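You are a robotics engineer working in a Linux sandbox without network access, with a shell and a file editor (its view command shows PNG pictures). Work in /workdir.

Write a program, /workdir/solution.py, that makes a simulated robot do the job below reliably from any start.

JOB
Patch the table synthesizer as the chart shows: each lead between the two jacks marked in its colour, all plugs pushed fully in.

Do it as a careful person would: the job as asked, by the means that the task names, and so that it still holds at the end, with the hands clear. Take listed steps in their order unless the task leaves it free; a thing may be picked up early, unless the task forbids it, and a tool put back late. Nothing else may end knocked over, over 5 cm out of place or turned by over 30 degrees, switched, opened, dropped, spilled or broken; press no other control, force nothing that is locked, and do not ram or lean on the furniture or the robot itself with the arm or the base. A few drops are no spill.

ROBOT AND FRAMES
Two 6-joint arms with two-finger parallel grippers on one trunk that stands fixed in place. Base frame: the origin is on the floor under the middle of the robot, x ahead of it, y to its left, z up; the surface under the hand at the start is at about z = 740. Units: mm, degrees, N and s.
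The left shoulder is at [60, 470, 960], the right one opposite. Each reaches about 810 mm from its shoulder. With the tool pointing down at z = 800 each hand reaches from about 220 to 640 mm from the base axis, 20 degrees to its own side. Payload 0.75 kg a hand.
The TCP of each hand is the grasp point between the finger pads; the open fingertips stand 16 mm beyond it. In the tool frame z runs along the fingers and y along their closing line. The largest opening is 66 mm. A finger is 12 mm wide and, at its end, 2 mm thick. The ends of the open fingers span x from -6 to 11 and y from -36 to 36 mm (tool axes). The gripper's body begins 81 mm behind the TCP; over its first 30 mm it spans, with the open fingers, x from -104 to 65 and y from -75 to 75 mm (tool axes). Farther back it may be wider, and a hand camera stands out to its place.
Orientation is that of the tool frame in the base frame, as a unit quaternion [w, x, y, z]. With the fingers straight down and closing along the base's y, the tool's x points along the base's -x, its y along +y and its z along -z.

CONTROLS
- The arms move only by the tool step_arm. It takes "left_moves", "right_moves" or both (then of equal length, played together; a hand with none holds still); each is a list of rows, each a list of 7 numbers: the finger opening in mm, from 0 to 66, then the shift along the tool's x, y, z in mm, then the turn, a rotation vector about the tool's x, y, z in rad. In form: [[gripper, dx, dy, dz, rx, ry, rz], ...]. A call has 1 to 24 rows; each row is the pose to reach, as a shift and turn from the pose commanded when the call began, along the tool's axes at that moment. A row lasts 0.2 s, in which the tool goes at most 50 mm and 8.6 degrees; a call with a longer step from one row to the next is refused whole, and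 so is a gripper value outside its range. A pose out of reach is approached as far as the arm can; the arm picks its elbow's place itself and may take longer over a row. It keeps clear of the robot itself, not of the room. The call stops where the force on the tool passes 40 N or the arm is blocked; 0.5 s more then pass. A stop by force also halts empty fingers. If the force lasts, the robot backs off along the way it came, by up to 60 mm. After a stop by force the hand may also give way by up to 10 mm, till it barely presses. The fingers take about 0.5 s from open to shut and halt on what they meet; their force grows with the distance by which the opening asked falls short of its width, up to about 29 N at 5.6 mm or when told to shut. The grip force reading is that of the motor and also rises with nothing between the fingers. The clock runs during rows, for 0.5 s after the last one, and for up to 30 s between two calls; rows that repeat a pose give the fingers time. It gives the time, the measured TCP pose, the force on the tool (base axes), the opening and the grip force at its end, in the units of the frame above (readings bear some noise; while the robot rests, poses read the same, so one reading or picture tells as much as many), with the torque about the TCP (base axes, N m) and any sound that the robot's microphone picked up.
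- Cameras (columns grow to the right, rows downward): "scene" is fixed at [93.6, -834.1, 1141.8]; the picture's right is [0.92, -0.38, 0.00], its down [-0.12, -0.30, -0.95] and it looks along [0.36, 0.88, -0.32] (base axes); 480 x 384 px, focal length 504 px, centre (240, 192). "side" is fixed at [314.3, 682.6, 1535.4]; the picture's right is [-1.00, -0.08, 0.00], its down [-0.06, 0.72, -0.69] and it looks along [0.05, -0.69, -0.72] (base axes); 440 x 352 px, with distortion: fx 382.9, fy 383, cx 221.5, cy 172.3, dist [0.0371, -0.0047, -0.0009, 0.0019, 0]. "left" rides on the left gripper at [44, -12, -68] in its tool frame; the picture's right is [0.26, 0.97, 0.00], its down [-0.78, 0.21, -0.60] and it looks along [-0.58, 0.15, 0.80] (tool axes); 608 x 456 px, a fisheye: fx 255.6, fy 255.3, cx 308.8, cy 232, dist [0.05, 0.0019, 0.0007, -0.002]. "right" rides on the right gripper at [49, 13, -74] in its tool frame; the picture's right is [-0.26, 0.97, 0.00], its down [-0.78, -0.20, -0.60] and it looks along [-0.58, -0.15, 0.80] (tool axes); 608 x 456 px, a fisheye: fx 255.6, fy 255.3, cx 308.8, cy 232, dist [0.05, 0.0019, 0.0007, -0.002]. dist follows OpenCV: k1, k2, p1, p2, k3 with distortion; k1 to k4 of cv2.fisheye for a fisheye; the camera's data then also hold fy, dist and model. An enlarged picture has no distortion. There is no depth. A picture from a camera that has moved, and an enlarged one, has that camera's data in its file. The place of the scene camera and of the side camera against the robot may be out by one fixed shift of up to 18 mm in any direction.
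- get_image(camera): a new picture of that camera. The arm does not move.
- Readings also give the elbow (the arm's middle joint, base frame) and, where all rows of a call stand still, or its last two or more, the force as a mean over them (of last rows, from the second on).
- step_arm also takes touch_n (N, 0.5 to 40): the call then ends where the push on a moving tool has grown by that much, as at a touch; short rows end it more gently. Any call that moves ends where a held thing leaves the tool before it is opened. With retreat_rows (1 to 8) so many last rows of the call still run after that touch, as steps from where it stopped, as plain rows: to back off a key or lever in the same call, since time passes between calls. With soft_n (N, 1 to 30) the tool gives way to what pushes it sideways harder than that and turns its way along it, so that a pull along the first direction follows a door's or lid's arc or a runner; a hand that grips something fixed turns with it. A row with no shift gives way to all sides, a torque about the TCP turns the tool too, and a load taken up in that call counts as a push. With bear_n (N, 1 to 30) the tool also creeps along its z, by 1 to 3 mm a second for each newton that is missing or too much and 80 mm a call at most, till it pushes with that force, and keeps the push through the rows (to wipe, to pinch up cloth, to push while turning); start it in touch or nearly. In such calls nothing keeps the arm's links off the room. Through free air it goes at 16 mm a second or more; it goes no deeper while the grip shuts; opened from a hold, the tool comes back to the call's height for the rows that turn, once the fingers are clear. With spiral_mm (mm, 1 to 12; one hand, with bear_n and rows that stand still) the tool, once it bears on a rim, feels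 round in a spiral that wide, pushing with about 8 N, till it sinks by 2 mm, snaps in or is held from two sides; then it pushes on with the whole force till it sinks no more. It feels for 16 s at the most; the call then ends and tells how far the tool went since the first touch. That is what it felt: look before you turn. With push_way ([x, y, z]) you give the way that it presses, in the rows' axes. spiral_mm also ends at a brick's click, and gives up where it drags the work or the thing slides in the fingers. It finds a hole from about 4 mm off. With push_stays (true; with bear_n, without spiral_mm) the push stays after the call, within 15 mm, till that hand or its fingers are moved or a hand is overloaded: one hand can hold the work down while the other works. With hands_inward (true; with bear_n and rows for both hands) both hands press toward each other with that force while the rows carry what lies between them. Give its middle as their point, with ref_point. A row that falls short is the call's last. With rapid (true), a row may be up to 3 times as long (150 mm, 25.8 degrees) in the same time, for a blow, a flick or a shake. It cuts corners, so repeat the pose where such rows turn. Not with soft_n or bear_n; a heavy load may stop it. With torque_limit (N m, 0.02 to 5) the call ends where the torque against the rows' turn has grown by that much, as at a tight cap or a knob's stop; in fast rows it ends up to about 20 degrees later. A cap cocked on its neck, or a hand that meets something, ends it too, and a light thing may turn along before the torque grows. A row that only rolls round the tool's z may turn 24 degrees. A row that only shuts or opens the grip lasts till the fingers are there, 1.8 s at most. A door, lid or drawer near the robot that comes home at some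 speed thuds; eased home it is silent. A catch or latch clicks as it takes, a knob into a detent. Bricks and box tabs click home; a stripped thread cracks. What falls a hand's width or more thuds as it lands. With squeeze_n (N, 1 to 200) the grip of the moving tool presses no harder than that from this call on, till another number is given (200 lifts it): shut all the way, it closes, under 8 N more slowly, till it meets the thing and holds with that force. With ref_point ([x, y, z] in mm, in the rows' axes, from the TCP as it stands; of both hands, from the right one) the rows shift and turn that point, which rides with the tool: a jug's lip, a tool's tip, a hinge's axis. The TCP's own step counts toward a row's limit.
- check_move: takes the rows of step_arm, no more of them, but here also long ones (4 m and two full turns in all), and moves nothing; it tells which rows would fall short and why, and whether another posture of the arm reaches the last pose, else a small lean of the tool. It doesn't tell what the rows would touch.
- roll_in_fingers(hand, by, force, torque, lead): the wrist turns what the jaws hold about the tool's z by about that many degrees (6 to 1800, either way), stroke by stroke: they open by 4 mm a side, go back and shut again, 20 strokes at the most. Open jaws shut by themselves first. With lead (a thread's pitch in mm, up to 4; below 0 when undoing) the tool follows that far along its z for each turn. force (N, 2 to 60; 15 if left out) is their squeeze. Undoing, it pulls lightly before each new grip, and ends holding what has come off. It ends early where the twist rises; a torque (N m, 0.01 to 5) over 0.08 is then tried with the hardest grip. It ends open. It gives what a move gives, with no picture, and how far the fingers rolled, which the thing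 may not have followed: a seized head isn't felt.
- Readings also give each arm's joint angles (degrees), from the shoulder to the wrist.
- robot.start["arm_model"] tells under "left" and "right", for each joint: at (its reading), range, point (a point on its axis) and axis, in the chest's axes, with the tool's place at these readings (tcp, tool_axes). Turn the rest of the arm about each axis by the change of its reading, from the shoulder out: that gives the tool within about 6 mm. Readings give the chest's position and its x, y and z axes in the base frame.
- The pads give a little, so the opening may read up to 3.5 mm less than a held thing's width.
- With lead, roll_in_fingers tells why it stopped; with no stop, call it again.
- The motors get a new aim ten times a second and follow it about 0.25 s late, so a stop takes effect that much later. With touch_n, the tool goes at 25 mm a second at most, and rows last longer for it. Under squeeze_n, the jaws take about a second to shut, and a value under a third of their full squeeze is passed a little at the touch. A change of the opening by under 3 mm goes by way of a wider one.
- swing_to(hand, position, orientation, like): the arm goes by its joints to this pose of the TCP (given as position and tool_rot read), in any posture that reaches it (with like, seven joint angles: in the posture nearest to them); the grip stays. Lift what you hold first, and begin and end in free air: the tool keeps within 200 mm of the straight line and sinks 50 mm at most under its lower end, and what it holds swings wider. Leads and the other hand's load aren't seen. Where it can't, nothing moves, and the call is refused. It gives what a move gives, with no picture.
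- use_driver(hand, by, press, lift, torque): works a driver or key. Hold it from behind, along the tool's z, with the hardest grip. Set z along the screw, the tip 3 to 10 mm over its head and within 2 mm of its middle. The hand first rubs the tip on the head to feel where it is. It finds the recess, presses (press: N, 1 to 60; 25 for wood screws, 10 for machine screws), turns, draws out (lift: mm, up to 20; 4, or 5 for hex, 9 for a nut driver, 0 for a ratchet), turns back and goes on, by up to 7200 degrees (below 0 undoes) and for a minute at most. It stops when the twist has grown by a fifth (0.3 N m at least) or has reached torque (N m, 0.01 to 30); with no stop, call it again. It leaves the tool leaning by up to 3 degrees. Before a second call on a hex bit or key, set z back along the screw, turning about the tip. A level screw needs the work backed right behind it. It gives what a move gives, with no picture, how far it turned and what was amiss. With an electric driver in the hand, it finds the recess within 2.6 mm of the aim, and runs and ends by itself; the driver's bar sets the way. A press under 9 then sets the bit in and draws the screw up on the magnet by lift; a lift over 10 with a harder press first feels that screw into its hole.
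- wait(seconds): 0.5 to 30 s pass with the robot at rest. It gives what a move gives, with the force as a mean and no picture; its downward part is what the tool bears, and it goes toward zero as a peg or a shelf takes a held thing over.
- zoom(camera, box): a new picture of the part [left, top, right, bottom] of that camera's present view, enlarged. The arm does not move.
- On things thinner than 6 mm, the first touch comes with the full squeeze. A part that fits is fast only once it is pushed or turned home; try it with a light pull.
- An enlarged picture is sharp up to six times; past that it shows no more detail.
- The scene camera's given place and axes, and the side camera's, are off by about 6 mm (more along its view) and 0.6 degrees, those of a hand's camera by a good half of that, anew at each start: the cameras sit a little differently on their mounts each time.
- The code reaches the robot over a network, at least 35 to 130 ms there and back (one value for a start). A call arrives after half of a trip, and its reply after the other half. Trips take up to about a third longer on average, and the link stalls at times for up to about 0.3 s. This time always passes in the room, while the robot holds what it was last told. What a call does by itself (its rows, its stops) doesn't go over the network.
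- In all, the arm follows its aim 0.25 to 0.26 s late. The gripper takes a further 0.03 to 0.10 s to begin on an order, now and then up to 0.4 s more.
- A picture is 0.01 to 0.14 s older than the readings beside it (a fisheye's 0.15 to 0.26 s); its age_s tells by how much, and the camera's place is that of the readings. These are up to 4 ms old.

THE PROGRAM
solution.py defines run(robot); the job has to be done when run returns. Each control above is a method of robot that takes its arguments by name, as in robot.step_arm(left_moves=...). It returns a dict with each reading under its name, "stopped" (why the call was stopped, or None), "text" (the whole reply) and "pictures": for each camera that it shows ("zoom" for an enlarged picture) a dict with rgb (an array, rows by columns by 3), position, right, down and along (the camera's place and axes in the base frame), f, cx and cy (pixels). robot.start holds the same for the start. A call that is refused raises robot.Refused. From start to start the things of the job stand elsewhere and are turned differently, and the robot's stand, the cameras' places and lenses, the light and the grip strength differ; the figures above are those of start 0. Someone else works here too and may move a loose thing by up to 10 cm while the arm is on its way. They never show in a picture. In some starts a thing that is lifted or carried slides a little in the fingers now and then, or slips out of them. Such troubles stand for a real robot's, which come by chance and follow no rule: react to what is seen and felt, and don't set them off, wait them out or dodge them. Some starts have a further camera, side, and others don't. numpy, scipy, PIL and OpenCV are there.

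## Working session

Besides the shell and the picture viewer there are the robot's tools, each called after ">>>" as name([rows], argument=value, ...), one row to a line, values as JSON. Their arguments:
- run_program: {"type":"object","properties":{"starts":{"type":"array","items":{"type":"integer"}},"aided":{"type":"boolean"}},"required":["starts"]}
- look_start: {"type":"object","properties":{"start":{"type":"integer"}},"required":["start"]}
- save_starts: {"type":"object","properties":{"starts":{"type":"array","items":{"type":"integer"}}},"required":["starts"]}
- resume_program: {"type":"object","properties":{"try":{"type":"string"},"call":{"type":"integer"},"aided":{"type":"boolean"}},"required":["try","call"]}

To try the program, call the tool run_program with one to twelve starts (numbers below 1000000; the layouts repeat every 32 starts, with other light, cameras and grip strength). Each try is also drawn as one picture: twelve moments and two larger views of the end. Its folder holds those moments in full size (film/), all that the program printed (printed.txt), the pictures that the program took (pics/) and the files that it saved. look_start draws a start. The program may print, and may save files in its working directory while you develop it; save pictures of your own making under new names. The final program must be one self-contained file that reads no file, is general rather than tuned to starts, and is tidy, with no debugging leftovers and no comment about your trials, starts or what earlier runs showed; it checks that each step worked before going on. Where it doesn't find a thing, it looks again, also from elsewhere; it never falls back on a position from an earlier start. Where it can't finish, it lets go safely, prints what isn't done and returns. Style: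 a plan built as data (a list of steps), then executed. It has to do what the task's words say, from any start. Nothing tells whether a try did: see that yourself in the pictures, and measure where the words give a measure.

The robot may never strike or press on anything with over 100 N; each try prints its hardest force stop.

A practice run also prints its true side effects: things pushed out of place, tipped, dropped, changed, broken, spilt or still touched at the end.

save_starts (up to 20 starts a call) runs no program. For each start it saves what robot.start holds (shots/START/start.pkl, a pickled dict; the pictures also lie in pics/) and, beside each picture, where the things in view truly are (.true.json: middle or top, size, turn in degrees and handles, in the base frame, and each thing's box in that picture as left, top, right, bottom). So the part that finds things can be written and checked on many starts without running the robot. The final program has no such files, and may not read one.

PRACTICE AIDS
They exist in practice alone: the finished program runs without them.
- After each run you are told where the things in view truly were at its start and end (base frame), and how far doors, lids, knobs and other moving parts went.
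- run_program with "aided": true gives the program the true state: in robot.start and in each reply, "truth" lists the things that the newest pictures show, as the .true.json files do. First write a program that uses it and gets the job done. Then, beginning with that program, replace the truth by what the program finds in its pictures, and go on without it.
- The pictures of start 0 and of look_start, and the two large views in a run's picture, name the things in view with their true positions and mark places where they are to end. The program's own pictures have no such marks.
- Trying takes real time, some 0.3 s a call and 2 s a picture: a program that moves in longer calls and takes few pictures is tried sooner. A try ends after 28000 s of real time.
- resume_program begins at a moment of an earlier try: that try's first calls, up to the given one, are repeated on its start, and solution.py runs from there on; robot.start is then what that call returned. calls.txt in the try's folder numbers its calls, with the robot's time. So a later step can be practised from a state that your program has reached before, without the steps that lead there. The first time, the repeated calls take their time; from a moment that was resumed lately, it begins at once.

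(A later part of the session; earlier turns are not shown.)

```bash
cd /workdir && cat src/20_panel.py src/25_gripper.py src/30_plug.py src/32_held.py
```

```text
# ---------------------------------------------------------------- the synthesizer
# All work is done in the panel's frame: the origin is the middle of the jack field on the
# panel's face, x points to the knobs, y to the left and z up.

COLUMNS, ROWS = 6, 4
JACKS = np.array([[(1.5 - row) * 32, (2.5 - column) * 56, 0.0]
                  for column in range(COLUMNS) for row in range(ROWS)])
KNOBS = JACKS[::ROWS] + [39, 0, 0]
LABELS = 117.0  # the x of the dark labels behind the knobs
TABLE, FRONT, BACK, FLANK = -55.5, -71.0, 124.0, 180.0
# The case and its two cheeks, each by two opposite corners.
CASE = np.array([[[FRONT, -FLANK, -999], [BACK, FLANK, 0]]]
                + [[[FRONT - 3.5, y, -999], [BACK + 3.5, y + 12, 3]] for y in (-FLANK, FLANK - 12)])


def ground_under(points):
    x, y = points[..., 0], points[..., 1]
    return np.where((x > FRONT) & (x < BACK) & (np.abs(y) < FLANK), 0, TABLE)


def outside(points, box):
    """How far each point lies outside a box given by two opposite corners."""
    beyond = np.maximum(box[0] - points, points - box[1])
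    return norm(np.maximum(beyond, 0)) + np.minimum(beyond.max(-1), 0)


def ring_template(step, radii, shades, blur):
    n = int(radii[-1] / step)
    r = np.hypot(*np.mgrid[-4 * n - 1.5:4 * n + 2, -4 * n - 1.5:4 * n + 2]) * step / 4
    fine = np.float32(np.r_[shades, shades[-1]][np.searchsorted(radii, r)])
    return cv2.GaussianBlur(cv2.resize(fine, None, fx=0.25, fy=0.25, interpolation=cv2.INTER_AREA), (0, 0), blur / step)


def find_rings(view, margin, step):
    """Bearings and match scores of all that looks like a jack's printed ring near the panel."""
    grid = level_grid((-57 - margin, 57 + margin), (-149 - margin, 149 + margin), 0, step)
    grey = cv2.cvtColor(view.rgb, cv2.COLOR_RGB2GRAY).astype(np.float32)
    pixels = view.project(grid)
    flat = sample(cv2.GaussianBlur(grey, (0, 0), 0.7), pixels)
    flat[::2, ::2] += 4  # keeps blank areas from matching by chance
    template = ring_template(step, (2, 3.9, 6.3, 8), (0.5, 0.7, 0, 1), 0.5)
    score = cv2.matchTemplate(flat, template, cv2.TM_CCOEFF_NORMED)
    cells, scores = peaks(score, 0.55, int(9 / step))
    points = grid[0, 0] + np.c_[(cells + len(template) // 2) * step, np.zeros(len(cells))]
    whole = view.shows(view.project(points[:, None] + [7 * heading(a) for a in range(0, 360, 60)])).all(1)
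    return unit(view.pose.inverse()(points[whole])), scores[whole]


def bearing_model(camera, points):
    """Bearings of the points from the camera, and how they change as the camera is nudged."""
    offsets = points - camera.p
    rays = unit(offsets)
    across = (np.eye(3) - rays[:, :, None] * rays[:, None]) / norm(offsets)[:, None, None]
    return rays @ camera.R, camera.R.T @ np.concatenate([-across, skew(rays)], 2)


def fit_camera(camera, guess, information, points, bearings, noise, rounds):
    """The camera pose that best explains the bearings, its covariance and its squared misfit."""
    for _ in range(rounds):
        expected, slopes = bearing_model(camera, points)
        misfit = (bearings - expected) / noise
        weights = 1 / (1 + norm(misfit) ** 2 / 9)
        rows = slopes.reshape(-1, 6) / noise
        weighted = rows.T * np.repeat(weights, 3)
        covariance = np.linalg.inv(information + weighted @ rows)
        camera = camera.nudged(covariance @ (weighted @ misfit.ravel() + information @ camera.twist_to(guess)))
    off = camera.twist_to(guess)
    misfit = norm(bearings - bearing_model(camera, points)[0]) / noise
    return camera, covariance, off @ information @ off + np.sum(np.minimum(misfit ** 2, 25))


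def match_lattice(points, bearings, scores, guess, covariance, noise=0.004):
    """Pairs seen marks with lattice points, growing from single pairs outward.

    Gives the best camera pose, its pairs (point, mark) and its lead over the next best reading.
    """
    information = np.linalg.inv(covariance)

    def gates(camera, spread):
        expected, slopes = bearing_model(camera, points)
        spreads = slopes @ spread @ np.swapaxes(slopes, 1, 2) + noise ** 2 * np.eye(3)
        offs = bearings[None] - expected[:, None]
        spreads = spreads + 0.01 * expected[:, :, None] * expected[:, None]
        return np.sum(offs @ np.linalg.inv(spreads) * offs, -1), np.log(np.linalg.det(spreads))

    first = gates(guess, covariance)[0]
    readings, tried = [(0.0, guess, [])], set()
    for mark in np.argsort(-scores * (first.min(0) < 20))[:3]:
        for point in np.nonzero(first[:, mark] < 20)[0]:
            if (point, mark) in tried:
                continue
            pairs, camera = [(point, mark)], guess
            while True:
                used, marks = np.transpose(pairs)
                camera, spread, misfit = fit_camera(camera, guess, information, points[used], bearings[marks],
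                                                    noise * (4 if len(pairs) == 1 else 1), 4 if len(pairs) < 4 else 2)
                distance, size = gates(camera, spread)
                distance[used] = distance[:, marks] = np.inf
                cost = np.where(distance < 16, distance + size[:, None] - 15 * scores, np.inf)
                if not np.isfinite(cost.min()):
                    break
                pairs.append(np.unravel_index(np.argmin(cost), cost.shape))
            tried.update(pairs)
            readings.append((np.sum(24 * scores[marks] - 8) - misfit, camera, pairs))
    readings.sort(key=lambda reading: -reading[0])
    worth, camera, pairs = readings[0]
    rivals = [other[0] for other in readings[1:] if len(set(other[2]) & set(pairs)) <= len(pairs) // 2]
    return camera, pairs, worth - max(rivals + [0])


def identify_jacks(view, covariance, jacks):
    """The camera's rough pose, those of these jacks that it sees, and their bearings; None where that is unclear."""
    view = copy.copy(view)
    doubt = np.sqrt(covariance[0, 0] + covariance[1, 1] + view.pose.p[2] ** 2 * (covariance[3, 3] + covariance[4, 4]))
    bearings, scores = find_rings(view, min(10 + 3 * doubt, 220), 0.8)
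    needed = 1 if doubt < 4 else 3 if doubt < 30 else 6
    if len(scores) < needed:
        return None
    view.pose, pairs, lead = match_lattice(jacks if doubt < 30 else JACKS, bearings, scores, view.pose, covariance)
    if len(pairs) < needed or lead < 5:
        return None
    bearings, scores = find_rings(view, 60, 0.5)
    spots = view.on_level(view.project(view.pose(bearings)), 0)[:, None]
    strays = (scores > 0.75) & (norm(spots - JACKS).min(1) > 4)
    neighbours = np.concatenate([JACKS + sign * (JACKS[0] - JACKS[jack]) for jack in (1, ROWS) for sign in (1, -1)])
    miscounted = np.any(norm(spots[strays] - neighbours) < 3)
    scores = scores * (norm(spots - jacks).min(1) < 2.5)
    good = scores > np.clip(np.sort(np.r_[0, 0, 0, 0, scores])[-4] - 0.01, 0, 0.7)
    if miscounted or good.sum() < max(min(needed, 2), strays.sum()):
        return None
    return view.pose, jacks[norm(spots - jacks).argmin(1)[good]], bearings[good]


# ---------------------------------------------------------------- the gripper's shape (tool axes)

GRIP = np.array([3.0, 0.0, 11.0])  # where the axis of a held plug passes between the pads
HINGE = np.array([8.3, 0.0, 11.0])  # the point about which a lightly held plug turns when its tail is pushed up
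# The edges of a fingertip that the hand's camera sees; y counts from the pad outward.
FINGER_EDGES = np.array([[[12.8, 14.6, -9], [8.3, 2, 16]], [[8, 0, 16], [-1.55, 0, 16]],
                         [[-1.55, 0, 16], [-10.8, 2.5, -9]]])
# A finger as tapered blocks, each given by its two end faces: z, the range of x, the range of y.
FINGER = [[(16, -1.55, 8.2, 0, 2), (-35, -20.5, 18, 5.1, 27.5)],
          [(-35, -21, 24, 5.1, 30), (-72, -31, 30, 6, 34)]]
# The rest of the hand as balls (x, y, z, radius): its rail, its bracket and its wrist.
HOUSING = np.array([(x, y, -91, 10) for x in (-22, 0, 22) for y in range(-68, 69, 17)]
                   + [(x, y, -100, 14) for x in (-50, -75, -98) for y in (-18, 18)] + [(0, 0, -150, 50), (0, 0, -220, 55)])


def corners(block):
    return np.array([(x, y, face[0]) for face in block for x in face[1:3] for y in face[3:]], float)


def finger_mask(view, tool, gap, sides=(1, -1)):
    """The pixels that the fingers cover."""
    mask = np.zeros(view.rgb.shape[:2], np.uint8)
    for side in sides:
        for block in FINGER:
            points = tool((corners(block) + [0, gap / 2, 0]) * [1, side, 1])
            pixels = view.project(np.linspace(points[:, None], points[None], 5).reshape(-1, 3))
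            cv2.fillConvexPoly(mask, cv2.convexHull(np.int32(pixels)), 1)
    return cv2.dilate(mask, np.ones((3, 3)), iterations=int(view.focal[0] / 120)) > 0


def hand_balls(gap, mount):
    """The whole hand as balls (x, y, z, radius); those of the fingers are mere points."""
    faces = np.r_[np.linspace(*FINGER[0], 8), np.linspace(*FINGER[1], 4)[1:]]
    fingers = [(x, side * (y + gap / 2), face[0], 0) for face in faces for x in np.linspace(*face[1:3], 3)
               for y in face[3:] for side in (1, -1)]
    return np.r_[fingers, HOUSING, [(*mount([0, 0, -7]), 16)]]


# ---------------------------------------------------------------- the plugs

# For each colour: the range of its hue in degrees, and the saturations at which it begins and is full.
PALETTE = {"red": (-8, 9, 0.15, 0.5), "orange": (16, 34, 0.35, 0.62), "yellow": (43, 75, 0.1, 0.4),
           "green": (105, 160, 0.12, 0.42), "blue": (200, 238, 0.2, 0.52), "purple": (255, 295, 0.1, 0.38),
           "pink": (305, 345, 0.05, 0.2)}
COLOURS = [*PALETTE, "black"]
PALE = ("yellow", "pink")  # these turn white in strong light
BODY, RADIUS, PIN, TAIL = 13.0, 6.0, 27.0, 23.0  # from the body's middle to its ends, side, tip and tail
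SURE = 0.55  # the support from which a fit counts as a plug


def alike(one, other):
    """Whether a plug of one colour could be taken for one of the other."""
    return "black" in (one, other) or (COLOURS.index(one) - COLOURS.index(other) + 1) % len(PALETTE) < 3


def colour_cast(rgb):
    """The gains of red, green and blue that tint the picture's greys warm or cool."""
    some = rgb[::4, ::4].reshape(-1, 3)
    some = np.float32(np.r_[some[(some.max(1) > 40) & (some.max(1) < 250)], np.ones((100, 3))])
    some /= some.mean(1, keepdims=True)
    greyness = some.min(1) / some.max(1) * (np.abs(some[:, 1] - 1) < 0.08)
    return np.median(some[greyness > np.clip(np.quantile(greyness, 0.9) - 0.2, 0.5, 0.7)], 0)


def balanced_hsv(rgb):
    """Hue, saturation and value without the picture's cast. An overexposed channel is brighter than it reads."""
    cast, glare = colour_cast(rgb), np.clip((np.float32(rgb) - 240) / 12, 0, 1)
    neutral = cv2.GaussianBlur(rgb / cast / 255, (0, 0), 0.7)
    palest = neutral + glare * (neutral.max(2, keepdims=True) - neutral)
    reddest = np.dstack([palest[..., 0] * max(cast[0], 1.06) ** glare[..., 0], neutral[..., 1:]])
    return cv2.cvtColor(reddest, cv2.COLOR_RGB2HSV)[..., 0], *cv2.split(cv2.cvtColor(palest, cv2.COLOR_RGB2HSV))[1:]


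def square(pixels):
    return np.ones((int(pixels) // 2 * 2 + 3,) * 2)


def bleached(rgb, coloured, scale):
    """The overexposed strips, no wider than a plug, that run along these coloured pixels."""
    white = np.uint8(np.sum(cv2.GaussianBlur(rgb, (0, 0), 0.7) > 243, 2) > 1)
    strips = cv2.connectedComponents(cv2.morphologyEx(white, cv2.MORPH_TOPHAT, square(14 * scale)))[1]
    contact = np.bincount(strips.ravel(), cv2.dilate(np.uint8(coloured), square(2)).ravel())
    return (strips > 0) & (np.bincount(strips.ravel()) < 6 * scale * contact)[strips]


def colour_fields(view, hidden, colours=COLOURS, darkness=0.4):
    """For each colour, how much each pixel looks like a lead of it, from 0 to 1. NaN is unseen.

    A black lead is taken to be darker than its backdrop by at least the part `darkness`.
    """
    hue, saturation, value = balanced_hsv(view.rgb)
    chroma, scale, fields = saturation * value, view.focal[0] / (view.pose.p[2] - TABLE), {}
    for colour in colours:
        if colour == "black":
            backdrop = np.where(hidden | (chroma > 0.2), np.median(value[~hidden]), value)
            backdrop = cv2.morphologyEx(backdrop, cv2.MORPH_OPEN, square(4 * scale))
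            backdrop = cv2.morphologyEx(backdrop, cv2.MORPH_CLOSE, square(32 * scale))
            dark = np.maximum(1 - value / (backdrop + 1e-3), 0) * np.clip((0.05 + 0.25 * value - chroma) / 0.03, 0, 1) * ~hidden
            dark = cv2.morphologyEx(cv2.morphologyEx(dark, cv2.MORPH_OPEN, square(scale)), cv2.MORPH_CLOSE, square(4 * scale))
            darkest = cv2.dilate(cv2.blur(dark, square(4 * scale).shape), square(14 * scale))
            field = np.clip((dark / np.clip(darkest, darkness, 0.7) - 0.55) / 0.25, 0, 1)
        else:
            low, high, faint, full = PALETTE[colour]
            off = np.abs((hue - (low + high) / 2 + 180) % 360 - 180) - (high - low) / 2
            field = np.clip(1 - off / 6, 0, 1) * np.clip((np.minimum(saturation, chroma / 0.12) - faint) / (full - faint), 0, 1)
            strongest = cv2.dilate(chroma * (field > 0.5), square(view.focal[0] / 60))
            field = np.minimum(1.5 * field, 1) * np.clip(chroma / np.maximum(0.75 * strongest, 0.05), 0, 1)
            sheen = (view.rgb.max(2) > 224) & (off < 20) & (saturation > 0.03)
            field = np.where(sheen, cv2.morphologyEx(field, cv2.MORPH_CLOSE, square(9 * scale)), field)
        if colour in PALE:
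            field = np.maximum(field, bleached(view.rgb, field > 0.5, scale))
        fields[colour] = np.where(hidden, np.float32("nan"), field)
    return fields


def crossings(fields):
    """The pairs of colours (lower, upper) where one lead lies across another's plugs, and so cuts it in pieces."""
    shadows = cv2.dilate(np.uint8(np.any([fields[colour] > 0.5 for colour in PALETTE], 0)), np.ones((17, 17)))
    pieces = {}
    for colour, field in fields.items():
        labels = cv2.connectedComponents(cv2.erode(np.uint8(field > 0.8), np.ones((2, 2))))[1]
        areas = np.bincount(labels.ravel(), 1 - 1.3 * (colour == "black") * shadows.ravel())
        pieces[colour] = labels * (areas[labels] > 60)
    halos = {colour: cv2.dilate(np.uint8(labels > 0), np.ones((9, 9))) for colour, labels in pieces.items()}
    ends = {colour: cv2.dilate(cv2.erode(np.uint8(labels > 0), np.ones((11, 11))), np.ones((99, 99))) * labels
            for colour, labels in pieces.items()}
    cuts = {(a, b): len(np.unique(pieces[a][halos[b] * pieces[a] > 0])) for a in fields for b in fields}
    return {(a, b) for a, b in cuts if cuts[a, b] > cuts[b, a] and np.any(ends[a] * halos[b])}


def turned_outline(view, middle, axis, sides, rims):
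    """The outline of a turned part, as pairs of pixels: a point on it and one 1 mm outside.

    Sides are (place along the axis, radius); rims also tell which way they face and at what angles to sample.
    """
    middle, axis = middle[..., None, :], unit(axis)[..., None, :]
    sight = middle - view.pose.p
    side = unit(np.cross(axis, sight))
    across, forward = np.cross(side, axis), np.cross(unit(sight), side)
    along, radii = np.transpose(sides)[..., None]
    points = [middle + axis * along + side * radii * sign for sign in (1, -1)]
    normals = [side * sign + 0 * along for sign in (1, -1)]
    for place, radius, facing, degrees in rims:
        cos, sin = np.cos(np.radians(degrees))[:, None], np.sin(np.radians(degrees))[:, None]
        slant = np.sum(unit(sight + axis * place) * axis, -1, keepdims=True)
        points.append(middle + axis * place + radius * (side * cos - across * sin * facing * np.sign(slant)))
        normals.append(unit(side * cos * np.abs(slant) + forward * sin * facing))
    points, normals = np.concatenate(points, -2), np.concatenate(normals, -2)
    return view.project(np.stack([points, points + normals], -2))


def coloured_outline(view, middle, axis):
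    sides = [(a, RADIUS) for a in np.linspace(-11, 11, 7)] + [(-16, 3.6), (-19, 3.15), (-22, 2.75), (-26, 2), (-29, 2)]
    rims = [(BODY, RADIUS, 1, (20, 32, 45, 58, 122, 135, 148, 160)), (-12.3, RADIUS, -1, (20, 30, 40, 140, 150, 160))]
    return turned_outline(view, middle, axis, sides, rims)


def fine_outline(view, middle, axis):
    """The outline of a plug so near that its pin and the steps of its body show."""
    sides = ([(a, 1.75) for a in np.linspace(17, 24.5, 7)] + [(26, 1.3)] + [(a, RADIUS) for a in np.linspace(-11, 12, 10)]
             + [(a, 5.82 + 0.14 * a) for a in np.linspace(-22, -16, 5)])
    rims = [(PIN, 0.9, 1, (50, 75, 105, 130)), (BODY, RADIUS, 1, (20, 30, 40, 50, 60, 120, 130, 140, 150, 160)),
            (-12.3, RADIUS, -1, (15, 25, 35, 45, 135, 145, 155, 165)), (-TAIL, 2.6, -1, (25, 155))]
    return turned_outline(view, middle, axis, sides, rims)


class Plug:
    """A plug's place: the middle of its body and the direction of its pin."""

    def __init__(self, middle, axis, support=0.0):
        self.middle, self.axis, self.support = np.array(middle, float), unit(axis), support

    def at(self, along):
        return self.middle + np.multiply.outer(along, self.axis)


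def standing_in(view, field, jack, heights):
    """How well the field shows a plug standing in this jack, for each of these heights above home."""
    middles = JACKS[jack] + np.outer(heights + BODY, UP)
    return contrast(np.nan_to_num(field), coloured_outline(view, middles, 0 * middles - UP), 0.5)


def height_of(middles, axes):
    """How far the lowest points of plugs lie above the table or the panel."""
    ends = middles[..., None, :] + np.array([[-BODY], [BODY], [PIN]]) * axes[..., None, :]
    radii = np.array([RADIUS, RADIUS, 1]) * np.hypot(axes[..., :1], axes[..., 1:2])
    return np.min(ends[..., 2] - radii - ground_under(ends), -1)


def unrest(middles, axes):
    """How unlikely it is that plugs rest like this: sunk in, afloat or with the pin raised."""
    return 0.06 * np.tanh(np.abs(height_of(middles, axes)) / 20) + 0.2 * np.maximum(axes[..., 2], 0) ** 2


def plug_of(values):
    """The middle and the axis of plugs given as x, y, z, bearing and dip."""
    bearing, dip = values[..., 3], values[..., 4]
    return values[..., :3], np.stack([np.cos(bearing) * np.cos(dip), np.sin(bearing) * np.cos(dip), -np.sin(dip)], -1)


def spot_plugs(view, field, plausible):
    """The thick spots of the field at plausible places, the likeliest first: score, place and guesses at a plug."""
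    thickness = cv2.distanceTransform(np.uint8(np.nan_to_num(field) > 0.5), cv2.DIST_L2, 5)
    cells, radii = peaks(cv2.GaussianBlur(thickness, (0, 0), 1), 1.8, 7)
    spots = view.on_level(cells[:, ::-1], RADIUS)
    spots = np.where(ground_under(spots)[:, None] < 0, view.on_level(cells[:, ::-1], TABLE + RADIUS), spots)
    sizes = (radii + 0.5) * norm(spots - view.pose.p) / view.focal[0]
    dips, bearings, along = np.meshgrid((0, 0.4, 0.8, 1.2), np.arange(24) * np.pi / 12, (-7, 0, 7), indexing="ij")
    found = []
    for index in np.argsort(np.abs(sizes - 6.5)):
        spot, sight = spots[index], spots[index] - view.pose.p
        if not (3.8 < sizes[index] < 15 and plausible(spot)) or any(norm(spot - other[1]) < 8 for other in found):
            continue
        guesses = np.stack(np.broadcast_arrays(*spot, bearings, dips), -1)
        guesses[..., :3] += along[..., None] * plug_of(guesses)[1] + 18 * dips[..., None] * sight / sight[2]
        guesses = guesses.reshape(4, 72, 5)
        scores = contrast(field, coloured_outline(view, *plug_of(guesses)), 2.5)
        ahead = np.cos(guesses[..., 3] - guesses[0, np.argmax(scores.max(0)), 3]) > 0
        best = [guesses[range(4), np.argmax(scores + 9 * half, 1)] for half in (ahead, ~ahead)]
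        found.append((scores.max(), spot, np.concatenate(best)))
        if len(found) == 25:
            break
    return sorted((find for find in found if find[0] > 0.38), key=lambda find: -find[0])


def is_printed(view, plug):
    """Whether what seems a black plug is a jack's ring, which looks like one seen end-on, or a label."""
    ends = view.on_level(view.project(plug.at([-BODY, BODY])), 0)
    return abs(plug.axis @ unit(plug.middle - view.pose.p)) > 0.98 or np.all(np.abs(ends - [LABELS, 0, 0]) < [5, FLANK, 1])


def find_plugs(view, field, plausible, black):
    """The loose plugs that the field of an enlarged picture shows, the surest first."""
    def outline(values):
        return coloured_outline(view, *plug_of(values))

    starts = [guesses for _, _, guesses in spot_plugs(view, field, plausible)[:5]]
    if not starts:
        return []
    values = fit_outline(outline, field, np.concatenate(starts), [20, 20, 20, 0.4, 0.25], (5, 4, 3, 2, 1.5, 1, 0.7, 0.5))
    supports = contrast(field, outline(values), 0.35) - unrest(*plug_of(values))
    plugs = []
    for index in np.argsort(-supports):
        middle, axis = plug_of(values[index])
        sight, height = middle - view.pose.p, height_of(middle, axis)
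        if norm(sight) > 170 and abs(height) < 0.06 * -sight[2]:  # from afar the ground tells the distance better
            middle = middle - sight * height / sight[2]
        apart = [norm(np.cross(other.at([-8, 0, 8]) - middle, unit(sight))).min() > 8 for other in plugs]
        plug = Plug(middle, axis, min(supports[index] + 0.12 * black, 1))  # shadows blur a black plug's outline
        if supports[index] > 0.4 and all(apart) and plausible(middle) and not (black and is_printed(view, plug)):
            plugs.append(plug)
    return plugs


def sharpness(view, pairs, tolerance, faint=0.1):
    """How clearly the picture has an edge within so many mm of each outline, from 0 to 1. A faint one counts half."""
    points, outward = pairs[..., 0, :], (pairs[..., 1, :] - pairs[..., 0, :]) * tolerance
    image = cv2.GaussianBlur(np.sqrt(np.float32(view.rgb) / 255), (0, 0), 0.7 * np.median(norm(outward[0])))
    change = norm(sample(image, points + outward) - sample(image, points - outward))
    return np.mean(change / (change + faint), -1)


def plug_by_edges(view, field, expected, seen):
    """The loose plug, near one of these two, that suits the picture's edges best; None unless the field fills it."""
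    def score(values, tolerance):
        sunk = np.maximum(TABLE + RADIUS - 1.5 - values[:, 2], 0)
        return sharpness(view, fine_outline(view, *plug_of(values)), tolerance, 0.05) - unrest(*plug_of(values)) - 0.03 * sunk

    def refined(guess):
        mean = [*guess.middle, np.arctan2(guess.axis[1], guess.axis[0]), -np.arcsin(guess.axis[2])]
        return evolve(score, scatter(mean, np.array([3, 3, 5, 0.15, 0.3]), 1500), np.geomspace(1.2, 0.15, 13), 400)

    tail, head = view.on_level(view.project(seen.at([-BODY, BODY])), ground_under(seen.middle) + RADIUS)
    lying = [Plug((head + tail) / 2, axis) for axis in (head - tail, tail - head)]
    values, support = max(map(refined, [expected, seen, *lying]), key=lambda fit: fit[1])
    plug = Plug(*plug_of(values), support)
    inside = sample(field, view.project(plug.at(np.linspace(-10, 10, 60)) + scatter(np.zeros(3), 2.5, 60)))
    return plug if np.nan_to_num(inside, nan=0.5).mean() > 0.5 else None


def slant_of(held):
    return np.degrees(np.arctan2(held.axis[0], held.axis[2]))


def find_held_plug(view, mount, expected, doubt):
    """The plug between the fingers, in tool axes, if it lies within about `doubt` degrees of the one expected."""
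    view = copy.copy(view)
    view.pose = mount
    slant = np.radians(slant_of(expected))
    off, _, along = (expected.middle - HINGE) @ about_y(slant)
    mean = np.array([along, off, 0, slant, 0])
    spread = np.array([min(0.3 * doubt, 5), min(0.2 * doubt, 2), 0.4, np.radians(doubt), 0.02])

    def unpack(values):
        along, off, aside, angle, wobble = np.moveaxis(values, -1, 0)
        sin, cos = np.sin(angle), np.cos(angle)
        middle = HINGE + np.stack([along * sin + off * cos, aside, along * cos - off * sin], -1)
        return middle, np.stack([sin, wobble, cos], -1)

    def score(guesses, tolerance):
        oddness = norm((guesses - mean) / spread) ** 2
        return sharpness(view, fine_outline(view, *unpack(guesses)), tolerance) - 0.002 * oddness

    values, support = evolve(score, scatter(mean, spread, 3000), np.geomspace(0.6, 0.1, 11), 500)
    return Plug(*unpack(values), support)
```

```bash
cd /workdir && cat src/35_chart.py src/40_arm.py; cat dev/dbg.py dev/f4.py dev/mk.sh dev/t_far.py; cat dev/ed.py dev/show.py dev/load.py dev/lg.sh dev/sum.sh
```

```text
# ---------------------------------------------------------------- the chart
# It is an enlarged drawing of the panel and leans on a stand behind the synthesizer.

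CHART_MARKS = 1.16 * np.r_[JACKS, KNOBS]
CHART_STAND = Pose(turn([0, -np.pi / 3, 0]), [315, 0, 51])
CHART_BOX = np.array([[-125, -220, -120], [170, 220, 4]])
# Each ink's red, green and blue as parts of the paper's.
INKS = {"red": (0.85, 0.27, 0.26), "orange": (1.1, 0.59, 0.2), "yellow": (1.06, 0.92, 0.16), "green": (0.26, 0.7, 0.37),
        "blue": (0.24, 0.42, 0.88), "purple": (0.54, 0.33, 0.8), "pink": (1.08, 0.68, 0.9), "black": (0.23, 0.22, 0.24)}


def find_discs(view, stand):
    """Bearings and roundness of all marks that would be round on a chart standing about there."""
    grid = stand(level_grid((-220, 220), (-360, 360), 0, 1))
    ink = cv2.GaussianBlur(sample(view.rgb.min(2), view.project(grid)), (0, 0), 0.6)
    paper = cv2.dilate(ink, np.ones((27, 27)))
    discs = np.zeros((0, 3))
    for level in (0.6, 0.75):
        for outline in cv2.findContours(np.uint8(ink < level * paper), cv2.RETR_LIST, cv2.CHAIN_APPROX_NONE)[0]:
            area = -cv2.contourArea(outline, True)
            middle, reach = cv2.minEnclosingCircle(outline)
            if max(80, 0.65 * np.pi * reach ** 2) < area < 500 and np.all(norm(discs[:, :2] - middle) > 9):
                discs = np.r_[discs, [[*outline[:, 0].mean(0), area / (np.pi * reach ** 2)]]]
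    return unit(view.pose.inverse()(stand((discs - [360, 220, 0])[:, [1, 0, 2]] * [1, 1, 0]))), discs[:, 2]


def locate_chart(view, stand):
    """The pose of the chart if it is found near this one."""
    bearings, roundness = find_discs(view, stand)
    if len(bearings) < 12:
        return None
    guess = stand.inverse() @ view.pose
    spread = np.array([60, 80, 4, 0.01, 0.03, 0.25])
    slopes = spread * slopes_of(lambda twist: guess.twist_to(stand.nudged(twist).inverse() @ view.pose),
                                np.zeros(6), spread * 1e-3)
    camera, pairs, lead = match_lattice(CHART_MARKS, bearings, roundness, guess,
                                        slopes @ slopes.T + np.diag(np.repeat([25, 0.04], 3) ** 2))
    return view.pose @ camera.inverse() if len(pairs) >= 14 and lead > 10 else None


def ink_misfits(view, chart, hidden):
    """For each jack, how unlike each colour its mark is, and last how unlike an empty ring. NaN is unseen."""
    def shades(radius):
        circle = np.array([radius * heading(a) for a in range(0, 360, 20)])
        return np.median(sample(view.rgb, view.project(chart(CHART_MARKS[:len(JACKS), None] + circle))), 1) / 255

    middle, paper = shades(3), np.maximum(shades(11), shades(13))
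    rim = np.min([shades(radius).mean(1) for radius in (5, 6, 7)], 0)
    glare = np.where(paper.min(1, keepdims=True) > 0.96, np.linspace(1, 2.6, 12), np.linspace(0.9, 1.25, 12))
    expected = np.minimum(paper[:, None, None] * glare[:, None, :, None] * np.array(list(INKS.values()))[:, None], 1)
    ringed = np.clip(1.5 * (middle.mean(1) - rim) / paper.mean(1) - 0.06, 0, 0.3)
    misfits = np.c_[norm(expected - middle[:, None, None]).min(2) / paper.mean(1, keepdims=True) + ringed[:, None], 0.6 - 2 * ringed]
    pixels = view.project(chart(CHART_MARKS[:len(JACKS)]))
    return np.where((view.shows(pixels, 10) & (sample(np.uint8(hidden), pixels) == 0))[:, None], misfits, np.nan)


def patches_from(misfits):
    """The two jacks of each colour that suit these misfits best; None unless the reading is clear."""
    kinds = np.minimum(np.arange(len(JACKS)) // 2, len(INKS))
    jacks, slots = linear_sum_assignment(misfits[:, kinds])
    if np.any(misfits[jacks, kinds[slots]] > np.minimum(misfits.min(1) + 0.05, 0.4)):
        return None
    return {colour: tuple(jacks[kinds[slots] == kind]) for kind, colour in enumerate(INKS)}


# ---------------------------------------------------------------- the arms

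JOINTS = [0, 1, 3, 4, 5, 6]
SOFTNESS = np.radians([0.22, 0.22, 0.25, 0.4, 0.4, 0.4]) / 1000  # per N mm


class Linkage:
    """One arm's kinematics in the base frame."""

    def __init__(self, model, chest):
        points = np.array(model["point"])
        upper = points[3] - points[1]
        self.shoulder = np.round(chest) + points[1]
        self.lengths = norm(np.array([upper, points[5] - points[3], model["tcp"] - points[5]]))
        ahead = np.cross(model["axis"][1], UP)
        self.crook = np.arctan2(upper @ ahead, upper[2]) - np.radians(model["at"][1])
        self.limits = np.radians(model["range"])[JOINTS]

    def tool(self, q):
        waist = about_z(-q[0])
        forearm = waist @ about_y(q[1] + q[2])
        axes = forearm @ about_z(-q[3]) @ about_y(q[4]) @ about_z(-q[5])
        links = [waist @ about_y(q[1] + self.crook)[:, 2], forearm[:, 2], axes[:, 2]]
        return Pose(axes, self.shoulder + self.lengths @ links)

    def joints(self, tool):
        upper, fore, hand = self.lengths
        wrist = tool.p - hand * tool.R[:, 2] - self.shoulder
        bend = np.arccos(np.clip((wrist @ wrist - upper ** 2 - fore ** 2) / (2 * upper * fore), -1, 0.985))
        lean = np.arctan2(np.hypot(*wrist[:2]), wrist[2]) - np.arctan2(fore * np.sin(bend), upper + fore * np.cos(bend))
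        waist = np.arctan2(wrist[1], wrist[0])
        m = (about_z(waist) @ about_y(lean + bend)).T @ tool.R
        return np.array([-waist, lean - self.crook, bend + self.crook, -np.arctan2(m[1, 2], m[0, 2]),
                         np.arccos(np.clip(m[2, 2], -1, 1)), -np.arctan2(m[2, 1], -m[2, 0])])

    def lags(self, q):
        """The angles by which the joints rest behind their aims after turning backward, and forward."""
        tool = self.tool(q)
        outreach = norm((tool([0, 0, -0.6 * self.lengths[2]]) - self.shoulder)[:2]) - 330
        return np.radians([[-0.14, -0.93 - 0.0047 * outreach, -0.38, -0.13, -0.2, -0.1],
                           [0.14, 0.81 - 0.0013 * outreach, 0.38, 0.13, 0.2, 0.1]])

    def give(self, q, force):
        """The angles by which the joints give when the fingers push with this force."""
        return SOFTNESS * (force @ slopes_of(lambda angles: self.tool(angles)(HINGE), q, np.full(6, 1e-4)))


class Calibration:
    """A Kalman filter over the panel's pose and each arm's joint offsets and camera mount."""

    ARM_SPREAD = np.repeat([0.04, 6, 0.008], [6, 3, 3])

    def __init__(self):
        self.state = np.zeros(28)
        self.spread = np.r_[60, 60, 2, 0.2, self.ARM_SPREAD, self.ARM_SPREAD]
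        self.covariance = np.diag(self.spread ** 2)

    @staticmethod
    def panel(state):
        return Pose(about_z(state[3]), state[:3])

    def allow_shift(self, distance):
        """Allows for the synthesizer having been pushed about this far."""
        self.covariance = self.covariance + np.diag(np.r_[distance, distance, 0, distance / 300, np.zeros(24)] ** 2)

    def expect(self, measure, noise):
        """The slopes and the covariance of something that depends on the state."""
        slopes = slopes_of(measure, self.state, self.spread * 1e-3)
        covariance = slopes @ self.covariance @ slopes.T
        return slopes, covariance + np.diag(np.square(noise) + 0.005 * np.diag(covariance))

    def learn(self, slopes, before, change, after):
        """Takes in that the thing expected turned out changed by so much, with this covariance."""
        gain = self.covariance @ slopes.T @ np.linalg.inv(before)
        self.state = self.state + gain @ change
        self.covariance = self.covariance - gain @ (before - after) @ gain.T



# ---------------- development helpers
import pickle, time, sys, traceback
np.set_printoptions(precision=2,suppress=True,linewidth=200)
SNAPS=[];LOG=open('log.txt','w');T0=time.time();STATE={'clock':0,'n':0}
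def log(*a): print('[%d %.1f %d]'%(STATE['n'],STATE['clock'],time.time()-T0),*a,file=LOG,flush=True)
class Spy:
    def __init__(s,r): s._r=r;s.start=r.start;s.Refused=r.Refused;STATE['robot']=s
    def __getattr__(s,k):
        def f(**kw):
            r=getattr(s._r,k)(**kw);STATE['n']+=1;STATE['clock']=r.get('clock',STATE['clock'])
            if 'truth' in r: STATE['truth']=r['truth']
            ex=[l for l in r['text'].split('\n') if not l.startswith(('clock','left_','right_','chest','left joints','right joints'))]
            if ex and k not in('zoom','get_image'): log('   TEXT',' | '.join(ex))
            return r
        return f
_move=Hand.move
def move(s,*g,**kw):
    ok=_move(s,*g,**kw);e=g[-1].twist_to(s.pose) if g else np.zeros(6)
    log(s.name[0],'move',s.pose(GRIP).round(1),'err',e[:3].round(1),np.degrees(e[3:]).round(1),'F',s.reply[s.name+'_wrist_force'],'gap',s.gap,s.reply[s.name+'_finger_force'],'strain %.1f'%s.strain(s.pose),kw or '')
    return ok
Hand.move=move
_pic=Hand.picture
def picture(s,*a,**kw):
    v=_pic(s,*a,**kw);v.n=STATE['n'];v.hand=s.name;v.gap=s.gap;v.tool=s.pose;v.mount=s.mount;v.tag=STATE.get('tag');v.by=sys._getframe(1).f_code.co_name;SNAPS.append(v);return v
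Hand.picture=picture
_tb=Hand.take_bearings
def take_bearings(s,v,j,sh):
    g=v.pose;ok=_tb(s,v,j,sh);e=g.twist_to(v.pose);st=s.calibration.state
    log(s.name[0],'bearings',ok,e[:3].round(1),np.degrees(e[3:]),sh,'panel',st[:3].round(1),np.degrees(st[3]).round(2));return ok
Hand.take_bearings=take_bearings
def watch(cal,X,size,cam='scene'):
    r=STATE['robot'];v=View(r.start['pictures'][cam]);X=cal.panel(cal.state)(X);u=v.project(X);h=size/2*v.focal[0]/norm(X-v.pose.p)
    H,W=v.rgb.shape[:2]
    try: r.zoom(camera=cam,box=[int(x) for x in (max(0,u[0]-h*1.25),max(0,u[1]-h),min(W,u[0]+h*1.25),min(H,u[1]+h))])
    except r.Refused as e: log('refused',e)
def dump():
    def plain(x): return (x.R,x.p) if isinstance(x,Pose) else x
    pickle.dump([{k:plain(x) for k,x in v.__dict__.items() if k not in('hsv','fields')} for v in SNAPS],open('snaps.pkl','wb'))
def fmt(x):
    if isinstance(x,Plug): return 'Plug(%s %s th%.0f s%.2f)'%(x.middle.round(1),x.axis,slant_of(x),x.support)
    if isinstance(x,Hand): return x.name[0]
    if isinstance(x,Pose): return 'Pose(%s z%s)'%(x.p.round(),x.R[:,2])
    if isinstance(x,(list,tuple)): return '['+', '.join(map(fmt,x))+']'
    if isinstance(x,View) or isinstance(x,np.ndarray) and x.size>50: return ''
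    if isinstance(x,float): return '%.1f'%x
    return str(x)
def trace(cls,*names,enter=False):
    for n in names:
        def w(f,n=n):
            def g(s,*a,**k):
                if enter: log('>>',n,fmt(a))
                t=time.process_time();r=f(s,*a,**k);log('<<',n,fmt(a),'->',fmt(r),'cpu %.2f'%(time.process_time()-t));return r
            return g
        setattr(cls,n,w(getattr(cls,n)))
trace(Job,'plug_in','search','pick','turn_plug','seat','hand_over','pull_out','hang_out','recover','find_panel','inspect',enter=True)
trace(Job,'close_up','draw_up','held_plug','ease_in','heights_of_plugs','order','sight');trace(Bench,'grasp','ledge');trace(Hand,'sight_fingertips')
def dump():
    def plain(x): return (x.R,x.p) if isinstance(x,Pose) else x
    with open('snaps.pkl','ab') as f:
        for v in SNAPS:
            d={k:plain(x) for k,x in v.__dict__.items()};d['rgb']=cv2.imencode('.jpg',v.rgb,[1,97,cv2.IMWRITE_JPEG_SAMPLING_FACTOR,cv2.IMWRITE_JPEG_SAMPLING_FACTOR_444])[1];pickle.dump(d,f)
    SNAPS.clear()

CALLS=open('calls.pkl','wb')
_play=Hand.play
def play(s,aims,options):
    q0=s.angles;ok=_play(s,aims,options)
    pickle.dump(dict(n=STATE['n'],hand=s.name,q0=q0,q=s.angles,aims=np.array([s.linkage.joints(a) for a in aims]),options=options,opening=s.opening,tag=STATE.get('tag'),by=sys._getframe(3).f_code.co_name,
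        reply={k:v for k,v in s.reply.items() if k not in('pictures','truth')}),CALLS);CALLS.flush();return ok
Hand.play=play

def wrap(n,before=None,after=None):
    f=getattr(Job,n)
    def g(s,*a,**k):
        if before: before(s,*a)
        r=f(s,*a,**k)
        if after: after(s,*a)
        return r
    g.__name__=n;setattr(Job,n,g)
def _w(s,*a):
    if WATCH: watch(s.calibration,[0,0,0],520)
    dump()
wrap('plug_in',lambda s,c:STATE.update(tag=c),_w);wrap('recover',_w);wrap('inspect',lambda s:STATE.update(tag='inspect'),_w)
wrap('order',lambda s:log(s.whereabouts,s.sureness,s.crossings))
import builtins
def print(*a,**k):
    builtins.print(*([] if k else [STATE['n']]),*a,**k)
    if not k and '-' in a: log('SETBACK',*a)
_run=run
def run(robot):
    try: _run(Spy(robot))
    except Exception: log(traceback.format_exc());print('EXC')
    dump()
WATCH=1
TIME_LIMIT=1500
#!/bin/sh
cd /workdir; cat src/[0-8]*.py dev/dbg.py "$@" > solution.py && python3 -m py_compile solution.py
from load import *
class R: start=pickle.load(open('/workdir/shots/6/start.pkl','rb'))
def mk(seed,panel=(502.6,7.4,795.1,np.radians(3.65))):
    job=Job(R);rng=np.random.default_rng(seed);job.calibration.state[:4]=panel
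    if seed:
        for h in job.hands: job.calibration.state[h.offsets]=rng.normal(size=6)*[.005,.012,.012,.03,.04,.03]
    return job
def grasp(self, hand, plug,skews,tilts,dens):
    tips = np.array([(x, y, 16) for x in (-1.5, 8.2) for y in (-8, 8)])
    options = []
    for tilt in tilts:
        for way in np.linspace(0, 360, 1 + int(tilt *dens), endpoint=False):
            fingers = heading(way) * np.sin(np.radians(tilt)) - UP * np.cos(np.radians(tilt))
            slant, across = angle_between(fingers, plug.axis), unit(np.cross(fingers, plug.axis))
            if not SLANT - 6 < slant < (115 if tilt < 50 else SLANTS[1]): continue
            axes = np.column_stack([np.cross(across, fingers), across, fingers])
            for skewed, aside in skews:
                pose = placed(axes @ about_z(skewed), plug.middle + aside * across, held_at(slant).middle)
                ground = min(ground_under(plug.middle), plug.middle[2] - RADIUS)
                back = max(ground + 0.5 - pose(tips)[:, 2].min(), 0) / -fingers[2]
                cost = (tilt / 22) ** 2 + back ** 2 + abs(aside) / 6 + 10 * abs(skewed) + 2.5 * (slant > SLANT + 6)
                pose = pose.shifted(-back * fingers)
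                if back < 3.5: options.append((cost, pose, (tilt,round(way),round(slant),skewed,aside,round(float(back),1),round(float(hand.strain(pose)),1))))
    return self.best_of(hand, options, AJAR, plug)
if __name__=='__main__':
  S0=((0, 0), (0, -2.5), (0, 2.5), (-0.17, 0), (0.17, 0));S1=S0+((-.35,0),(.35,0));S2=S1+((-.5,0),(.5,0))
  for seed in range(6):
    job=mk(seed);h=job.hands[1]
    for P in (Plug([179.3,-222.3,-49.5],[.33,.94,0]),Plug([214,-235,-49.5],[.33,.94,0])):
        print(seed,*['%.0f %s |'%grasp(job.bench,h,P,*a) for a in((S0,range(0,66,8),.5),(S0,range(0,66,4),1),(S1,range(0,66,8),.5),(S2,range(0,66,8),.5))])
def sub(f,a,b,n=1):
    f='/workdir/src/'+f;s=open(f).read();assert s.count(a)>=1,(f,a);open(f,'w').write(s.replace(a,b) if n==0 else s.replace(a,b,n))
def between(f,a,b,new):
    f='/workdir/src/'+f;s=open(f).read();i=s.index(a);j=s.index(b,i) if b else len(s);open(f,'w').write(s[:i]+new+s[j:])
# show.py run n1 n2 ... : pictures with overlays
from load import *
from t_find import draw
def render(v):
    im=np.ascontiguousarray(v.rgb[...,::-1])
    for J in JACKS:
        q=v.project(J+np.array([6.3*heading(a) for a in range(0,360,45)]+[[0,0,0]]))
        if not v.fisheye:
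            for u in q: cv2.circle(im,tuple(int(round(x)) for x in u),1,(0,255,0),-1)
        else: cv2.circle(im,tuple(int(round(x)) for x in q[-1]),1,(0,255,0),-1)
    if v.by=='held_plug':
        p=find_held_plug(v,v.mount,held_at(42),14);w=copy.copy(v);w.pose=v.mount
        for q in fine_outline(w,p.middle,p.axis)[:,0]: cv2.circle(im,tuple(int(round(x)) for x in q),1,(255,255,0),-1)
        t=v.tool(p.at(PIN));cv2.drawMarker(im,tuple(int(x) for x in v.project(t*[1,1,0])),(255,0,255),0,8)
        cv2.putText(im,'tip %s th%.0f s%.2f'%(t.round(1),slant_of(p),p.support),(5,40),0,.6,(0,255,255),2)
    if v.by in('plugs_near','close_up') and v.tag:
        f=colour_fields(v,finger_mask(v,v.tool,v.gap),[v.tag])[v.tag]
        for p in find_plugs(v,f,lambda s:True,v.tag=="black"): draw(im,v,p)
    return im
if __name__=='__main__':
    ims=[];labs=[];run=None
    for a in sys.argv[1:]:
        if 'start' in a: run=a;continue
        lo,hi=(list(map(int,a.split('-')))*2)[:2] if '-' in a else (int(a),)*2
        for v in snaps(run,lambda d:lo<=d['n']<=hi): ims.append(render(v));labs.append('%s %d %s %s'%(run[4:],v.n,v.by,v.tag))
    c=2 if len(ims)<=4 else 3 if len(ims)<=9 else 4
    mont(ims,'/workdir/view/a.png',c,{2:1,3:.75,4:.6}[c],labs)
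import glob,sys,pickle,json,time,os
sys.path.insert(0,'/workdir/dev')
from mont import mont
for _f in sorted(glob.glob('/workdir/src/[0-8]*.py')): exec(compile(open(_f).read(),_f,'exec'))
np.set_printoptions(precision=2,suppress=True,linewidth=200)
def snaps(run,want=lambda d:True):
    out=[];ds=[]
    with open(glob.glob(f'/workdir/runs/{run}')[0]+'/snaps.pkl','rb') as f:
        while True:
            try: d=pickle.load(f)
            except EOFError: break
            ds+=d if isinstance(d,list) else [d]
    for d in ds:
        if not want(d): continue
        v=View.__new__(View);v.__dict__={k:Pose(*x) if k in('pose','told','tool','mount') else x for k,x in d.items()};out.append(v)
        if v.rgb.ndim<3: v.rgb=cv2.imdecode(v.rgb,1)
    return out
#!/bin/sh
# lg.sh run from to [grep]
awk -v a=$2 -v b=$3 '{n=substr($1,2)+0; if(n>=a&&n<=b||substr($1,1,1)!="[")print}' /workdir/runs/$1/log.txt | sed 's/ lag \[[^]]*\]//; s/  */ /g; s/\[ /[/g; s/ \]/]/g; s/np.float64//; s/ cpu .*//; s/^\[\([0-9]*\) [^]]*\]/\1/' | grep -Ev "TEXT stops so far: [0-9]*(, the hardest at [0-9]* N)?$" | grep -E "${4:-.}" | cut -c1-${W:-170}
#!/bin/sh
# sum.sh run from to : compact story
W=200 sh lg.sh $1 ${2:-0} ${3:-9999} '<< search|>> seat|>> hand_over|>> pull_out|>> turn_plug|>> hang|SETBACK|<< ease_in|<< seat|>> find_panel' | sed 's/<< search \[\([a-z]*\)\] -> /@\1 /; s/ th[-0-9]* s\(0\...\|1.00\))\]$/ \1/; s/Plug(//; s/>> seat \[\(.\), .*th\([-0-9]*\).*), \([0-9]*\), [a-z]*\]/seat\3\1 th\2/; s/>> hand_over.*/RELAY/; s/>> pull_out \[\(.\), \([0-9]*\).*/pull\2\1/; s/[0-9]* >> turn_plug.*/turn/; s/[0-9]* >> hang.*/hang/; s/[0-9]* << ease_in.*-> \(.\).*/\1/; s/[0-9]* << seat.*/OK/; s/>> find_panel.*/FINDPANEL/; s/\([0-9][0-9]\)\.[0-9]*/\1/g' | tr '\n' ' ' | sed 's/ \([0-9]* @\)/\n\1/g'; echo
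```

```bash
cd /workdir/dev && cp -r ../src ../old/src9 && sh sum.sh '028_start294' | tail -20; ls ../runs | grep -E 'start(6|38|70|294)$'; cat ../runs/028_start294/printed.txt | tail -40; ls ../shots/6/pics ../shots/230/pics
```

```text
270 @green [r, [-105 -271 -48] [0.18 0.98 0.06] 0.86 turn hang 290 seat9r th41 F T OK
316 @green [r, [27 -190 -33] [-0.21 -0.57 -0.8] 0.88 turn 334 seat6r th41 T OK
350 @blue [l, [-103 256 -48] [0.28 -0.96 0.1] 0.90 turn hang 371 seat11l th41 T OK
388 @blue [l, [20 211 -34] [-0.07 0.66 -0.74] 0.97 396 RELAY T 409 pull17r 418 seat16r th45 T OK
455 @purple [r, [177 -223 -48] [0.25 0.97 0.05] 0.78 464 SETBACK patch purple - the fingers stand 0.0 mm apart, which is not a plug
480 @purple [r, [178 -221 -48] [0.37 0.92 -0.1] 0.85 483 SETBACK patch purple - the plug is out of reach
513 @purple [r, [178 -223 -48] [0.25 0.97 0.05] 0.77 523 SETBACK patch purple - the fingers stand 0.0 mm apart, which is not a plug
573 @purple [r, [176 -219 -48] [0.2 0.98 0.08] 0.58 583 SETBACK patch purple - the fingers stand 0.0 mm apart, which is not a plug
632 @purple None 632 SETBACK patch purple - no loose plug was found within reach
677 @purple None 677 SETBACK patch purple - no loose plug was found within reach
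683 @black [l, [105 266 -47] [0.46 -0.88 -0.12] 0.88 turn 698 RELAY hang T 713 pull7r hang 729 seat20r th36 T OK
747 @black [r, [35 -232 -48] [-0.8 -0.6 0.1] 1.00 turn 763 seat19r th42 T OK
779 @orange [r, [64 -289 -48] [-0.05 0.99 -0.1] 0.87 turn hang 798 seat21r th41 T OK
814 @orange [r, [4.4 -248 -46] [-0.77 -0.58 -0.27] 0.93 turn 828 seat15r th41 T OK
900 @purple None 900 SETBACK patch purple - no loose plug was found within reach
946 @purple None 946 SETBACK patch purple - no loose plug was found within reach
993 @purple None 993 SETBACK patch purple - no loose plug was found within reach
1039 @purple None 1039 SETBACK patch purple - no loose plug was found within reach
1085 @purple None 1085 SETBACK patch purple - no loose plug was found within reach
1130 @purple None 1130 SETBACK patch purple - no loose plug was found within reach 
018_start38
020_start70
028_start294
464 patch purple - the fingers stand 0.0 mm apart, which is not a plug
483 patch purple - the plug is out of reach
523 patch purple - the fingers stand 0.0 mm apart, which is not a plug
583 patch purple - the fingers stand 0.0 mm apart, which is not a plug
632 patch purple - no loose plug was found within reach
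677 patch purple - no loose plug was found within reach
900 patch purple - no loose plug was found within reach
946 patch purple - no loose plug was found within reach
993 patch purple - no loose plug was found within reach
1039 patch purple - no loose plug was found within reach
1085 patch purple - no loose plug was found within reach
1130 patch purple - no loose plug was found within reach
1148 Not patched: purple
../shots/230/pics:
000_left.json
000_left.png
000_left.true.json
000_right.json
000_right.png
000_right.true.json
000_scene.json
000_scene.png
000_scene.true.json
000_side.json
000_side.png
000_side.true.json

../shots/6/pics:
000_left.json
000_left.png
000_left.true.json
000_right.json
000_right.png
000_right.true.json
000_scene.json
000_scene.png
000_scene.true.json
000_side.json
000_side.png
000_side.true.json
```

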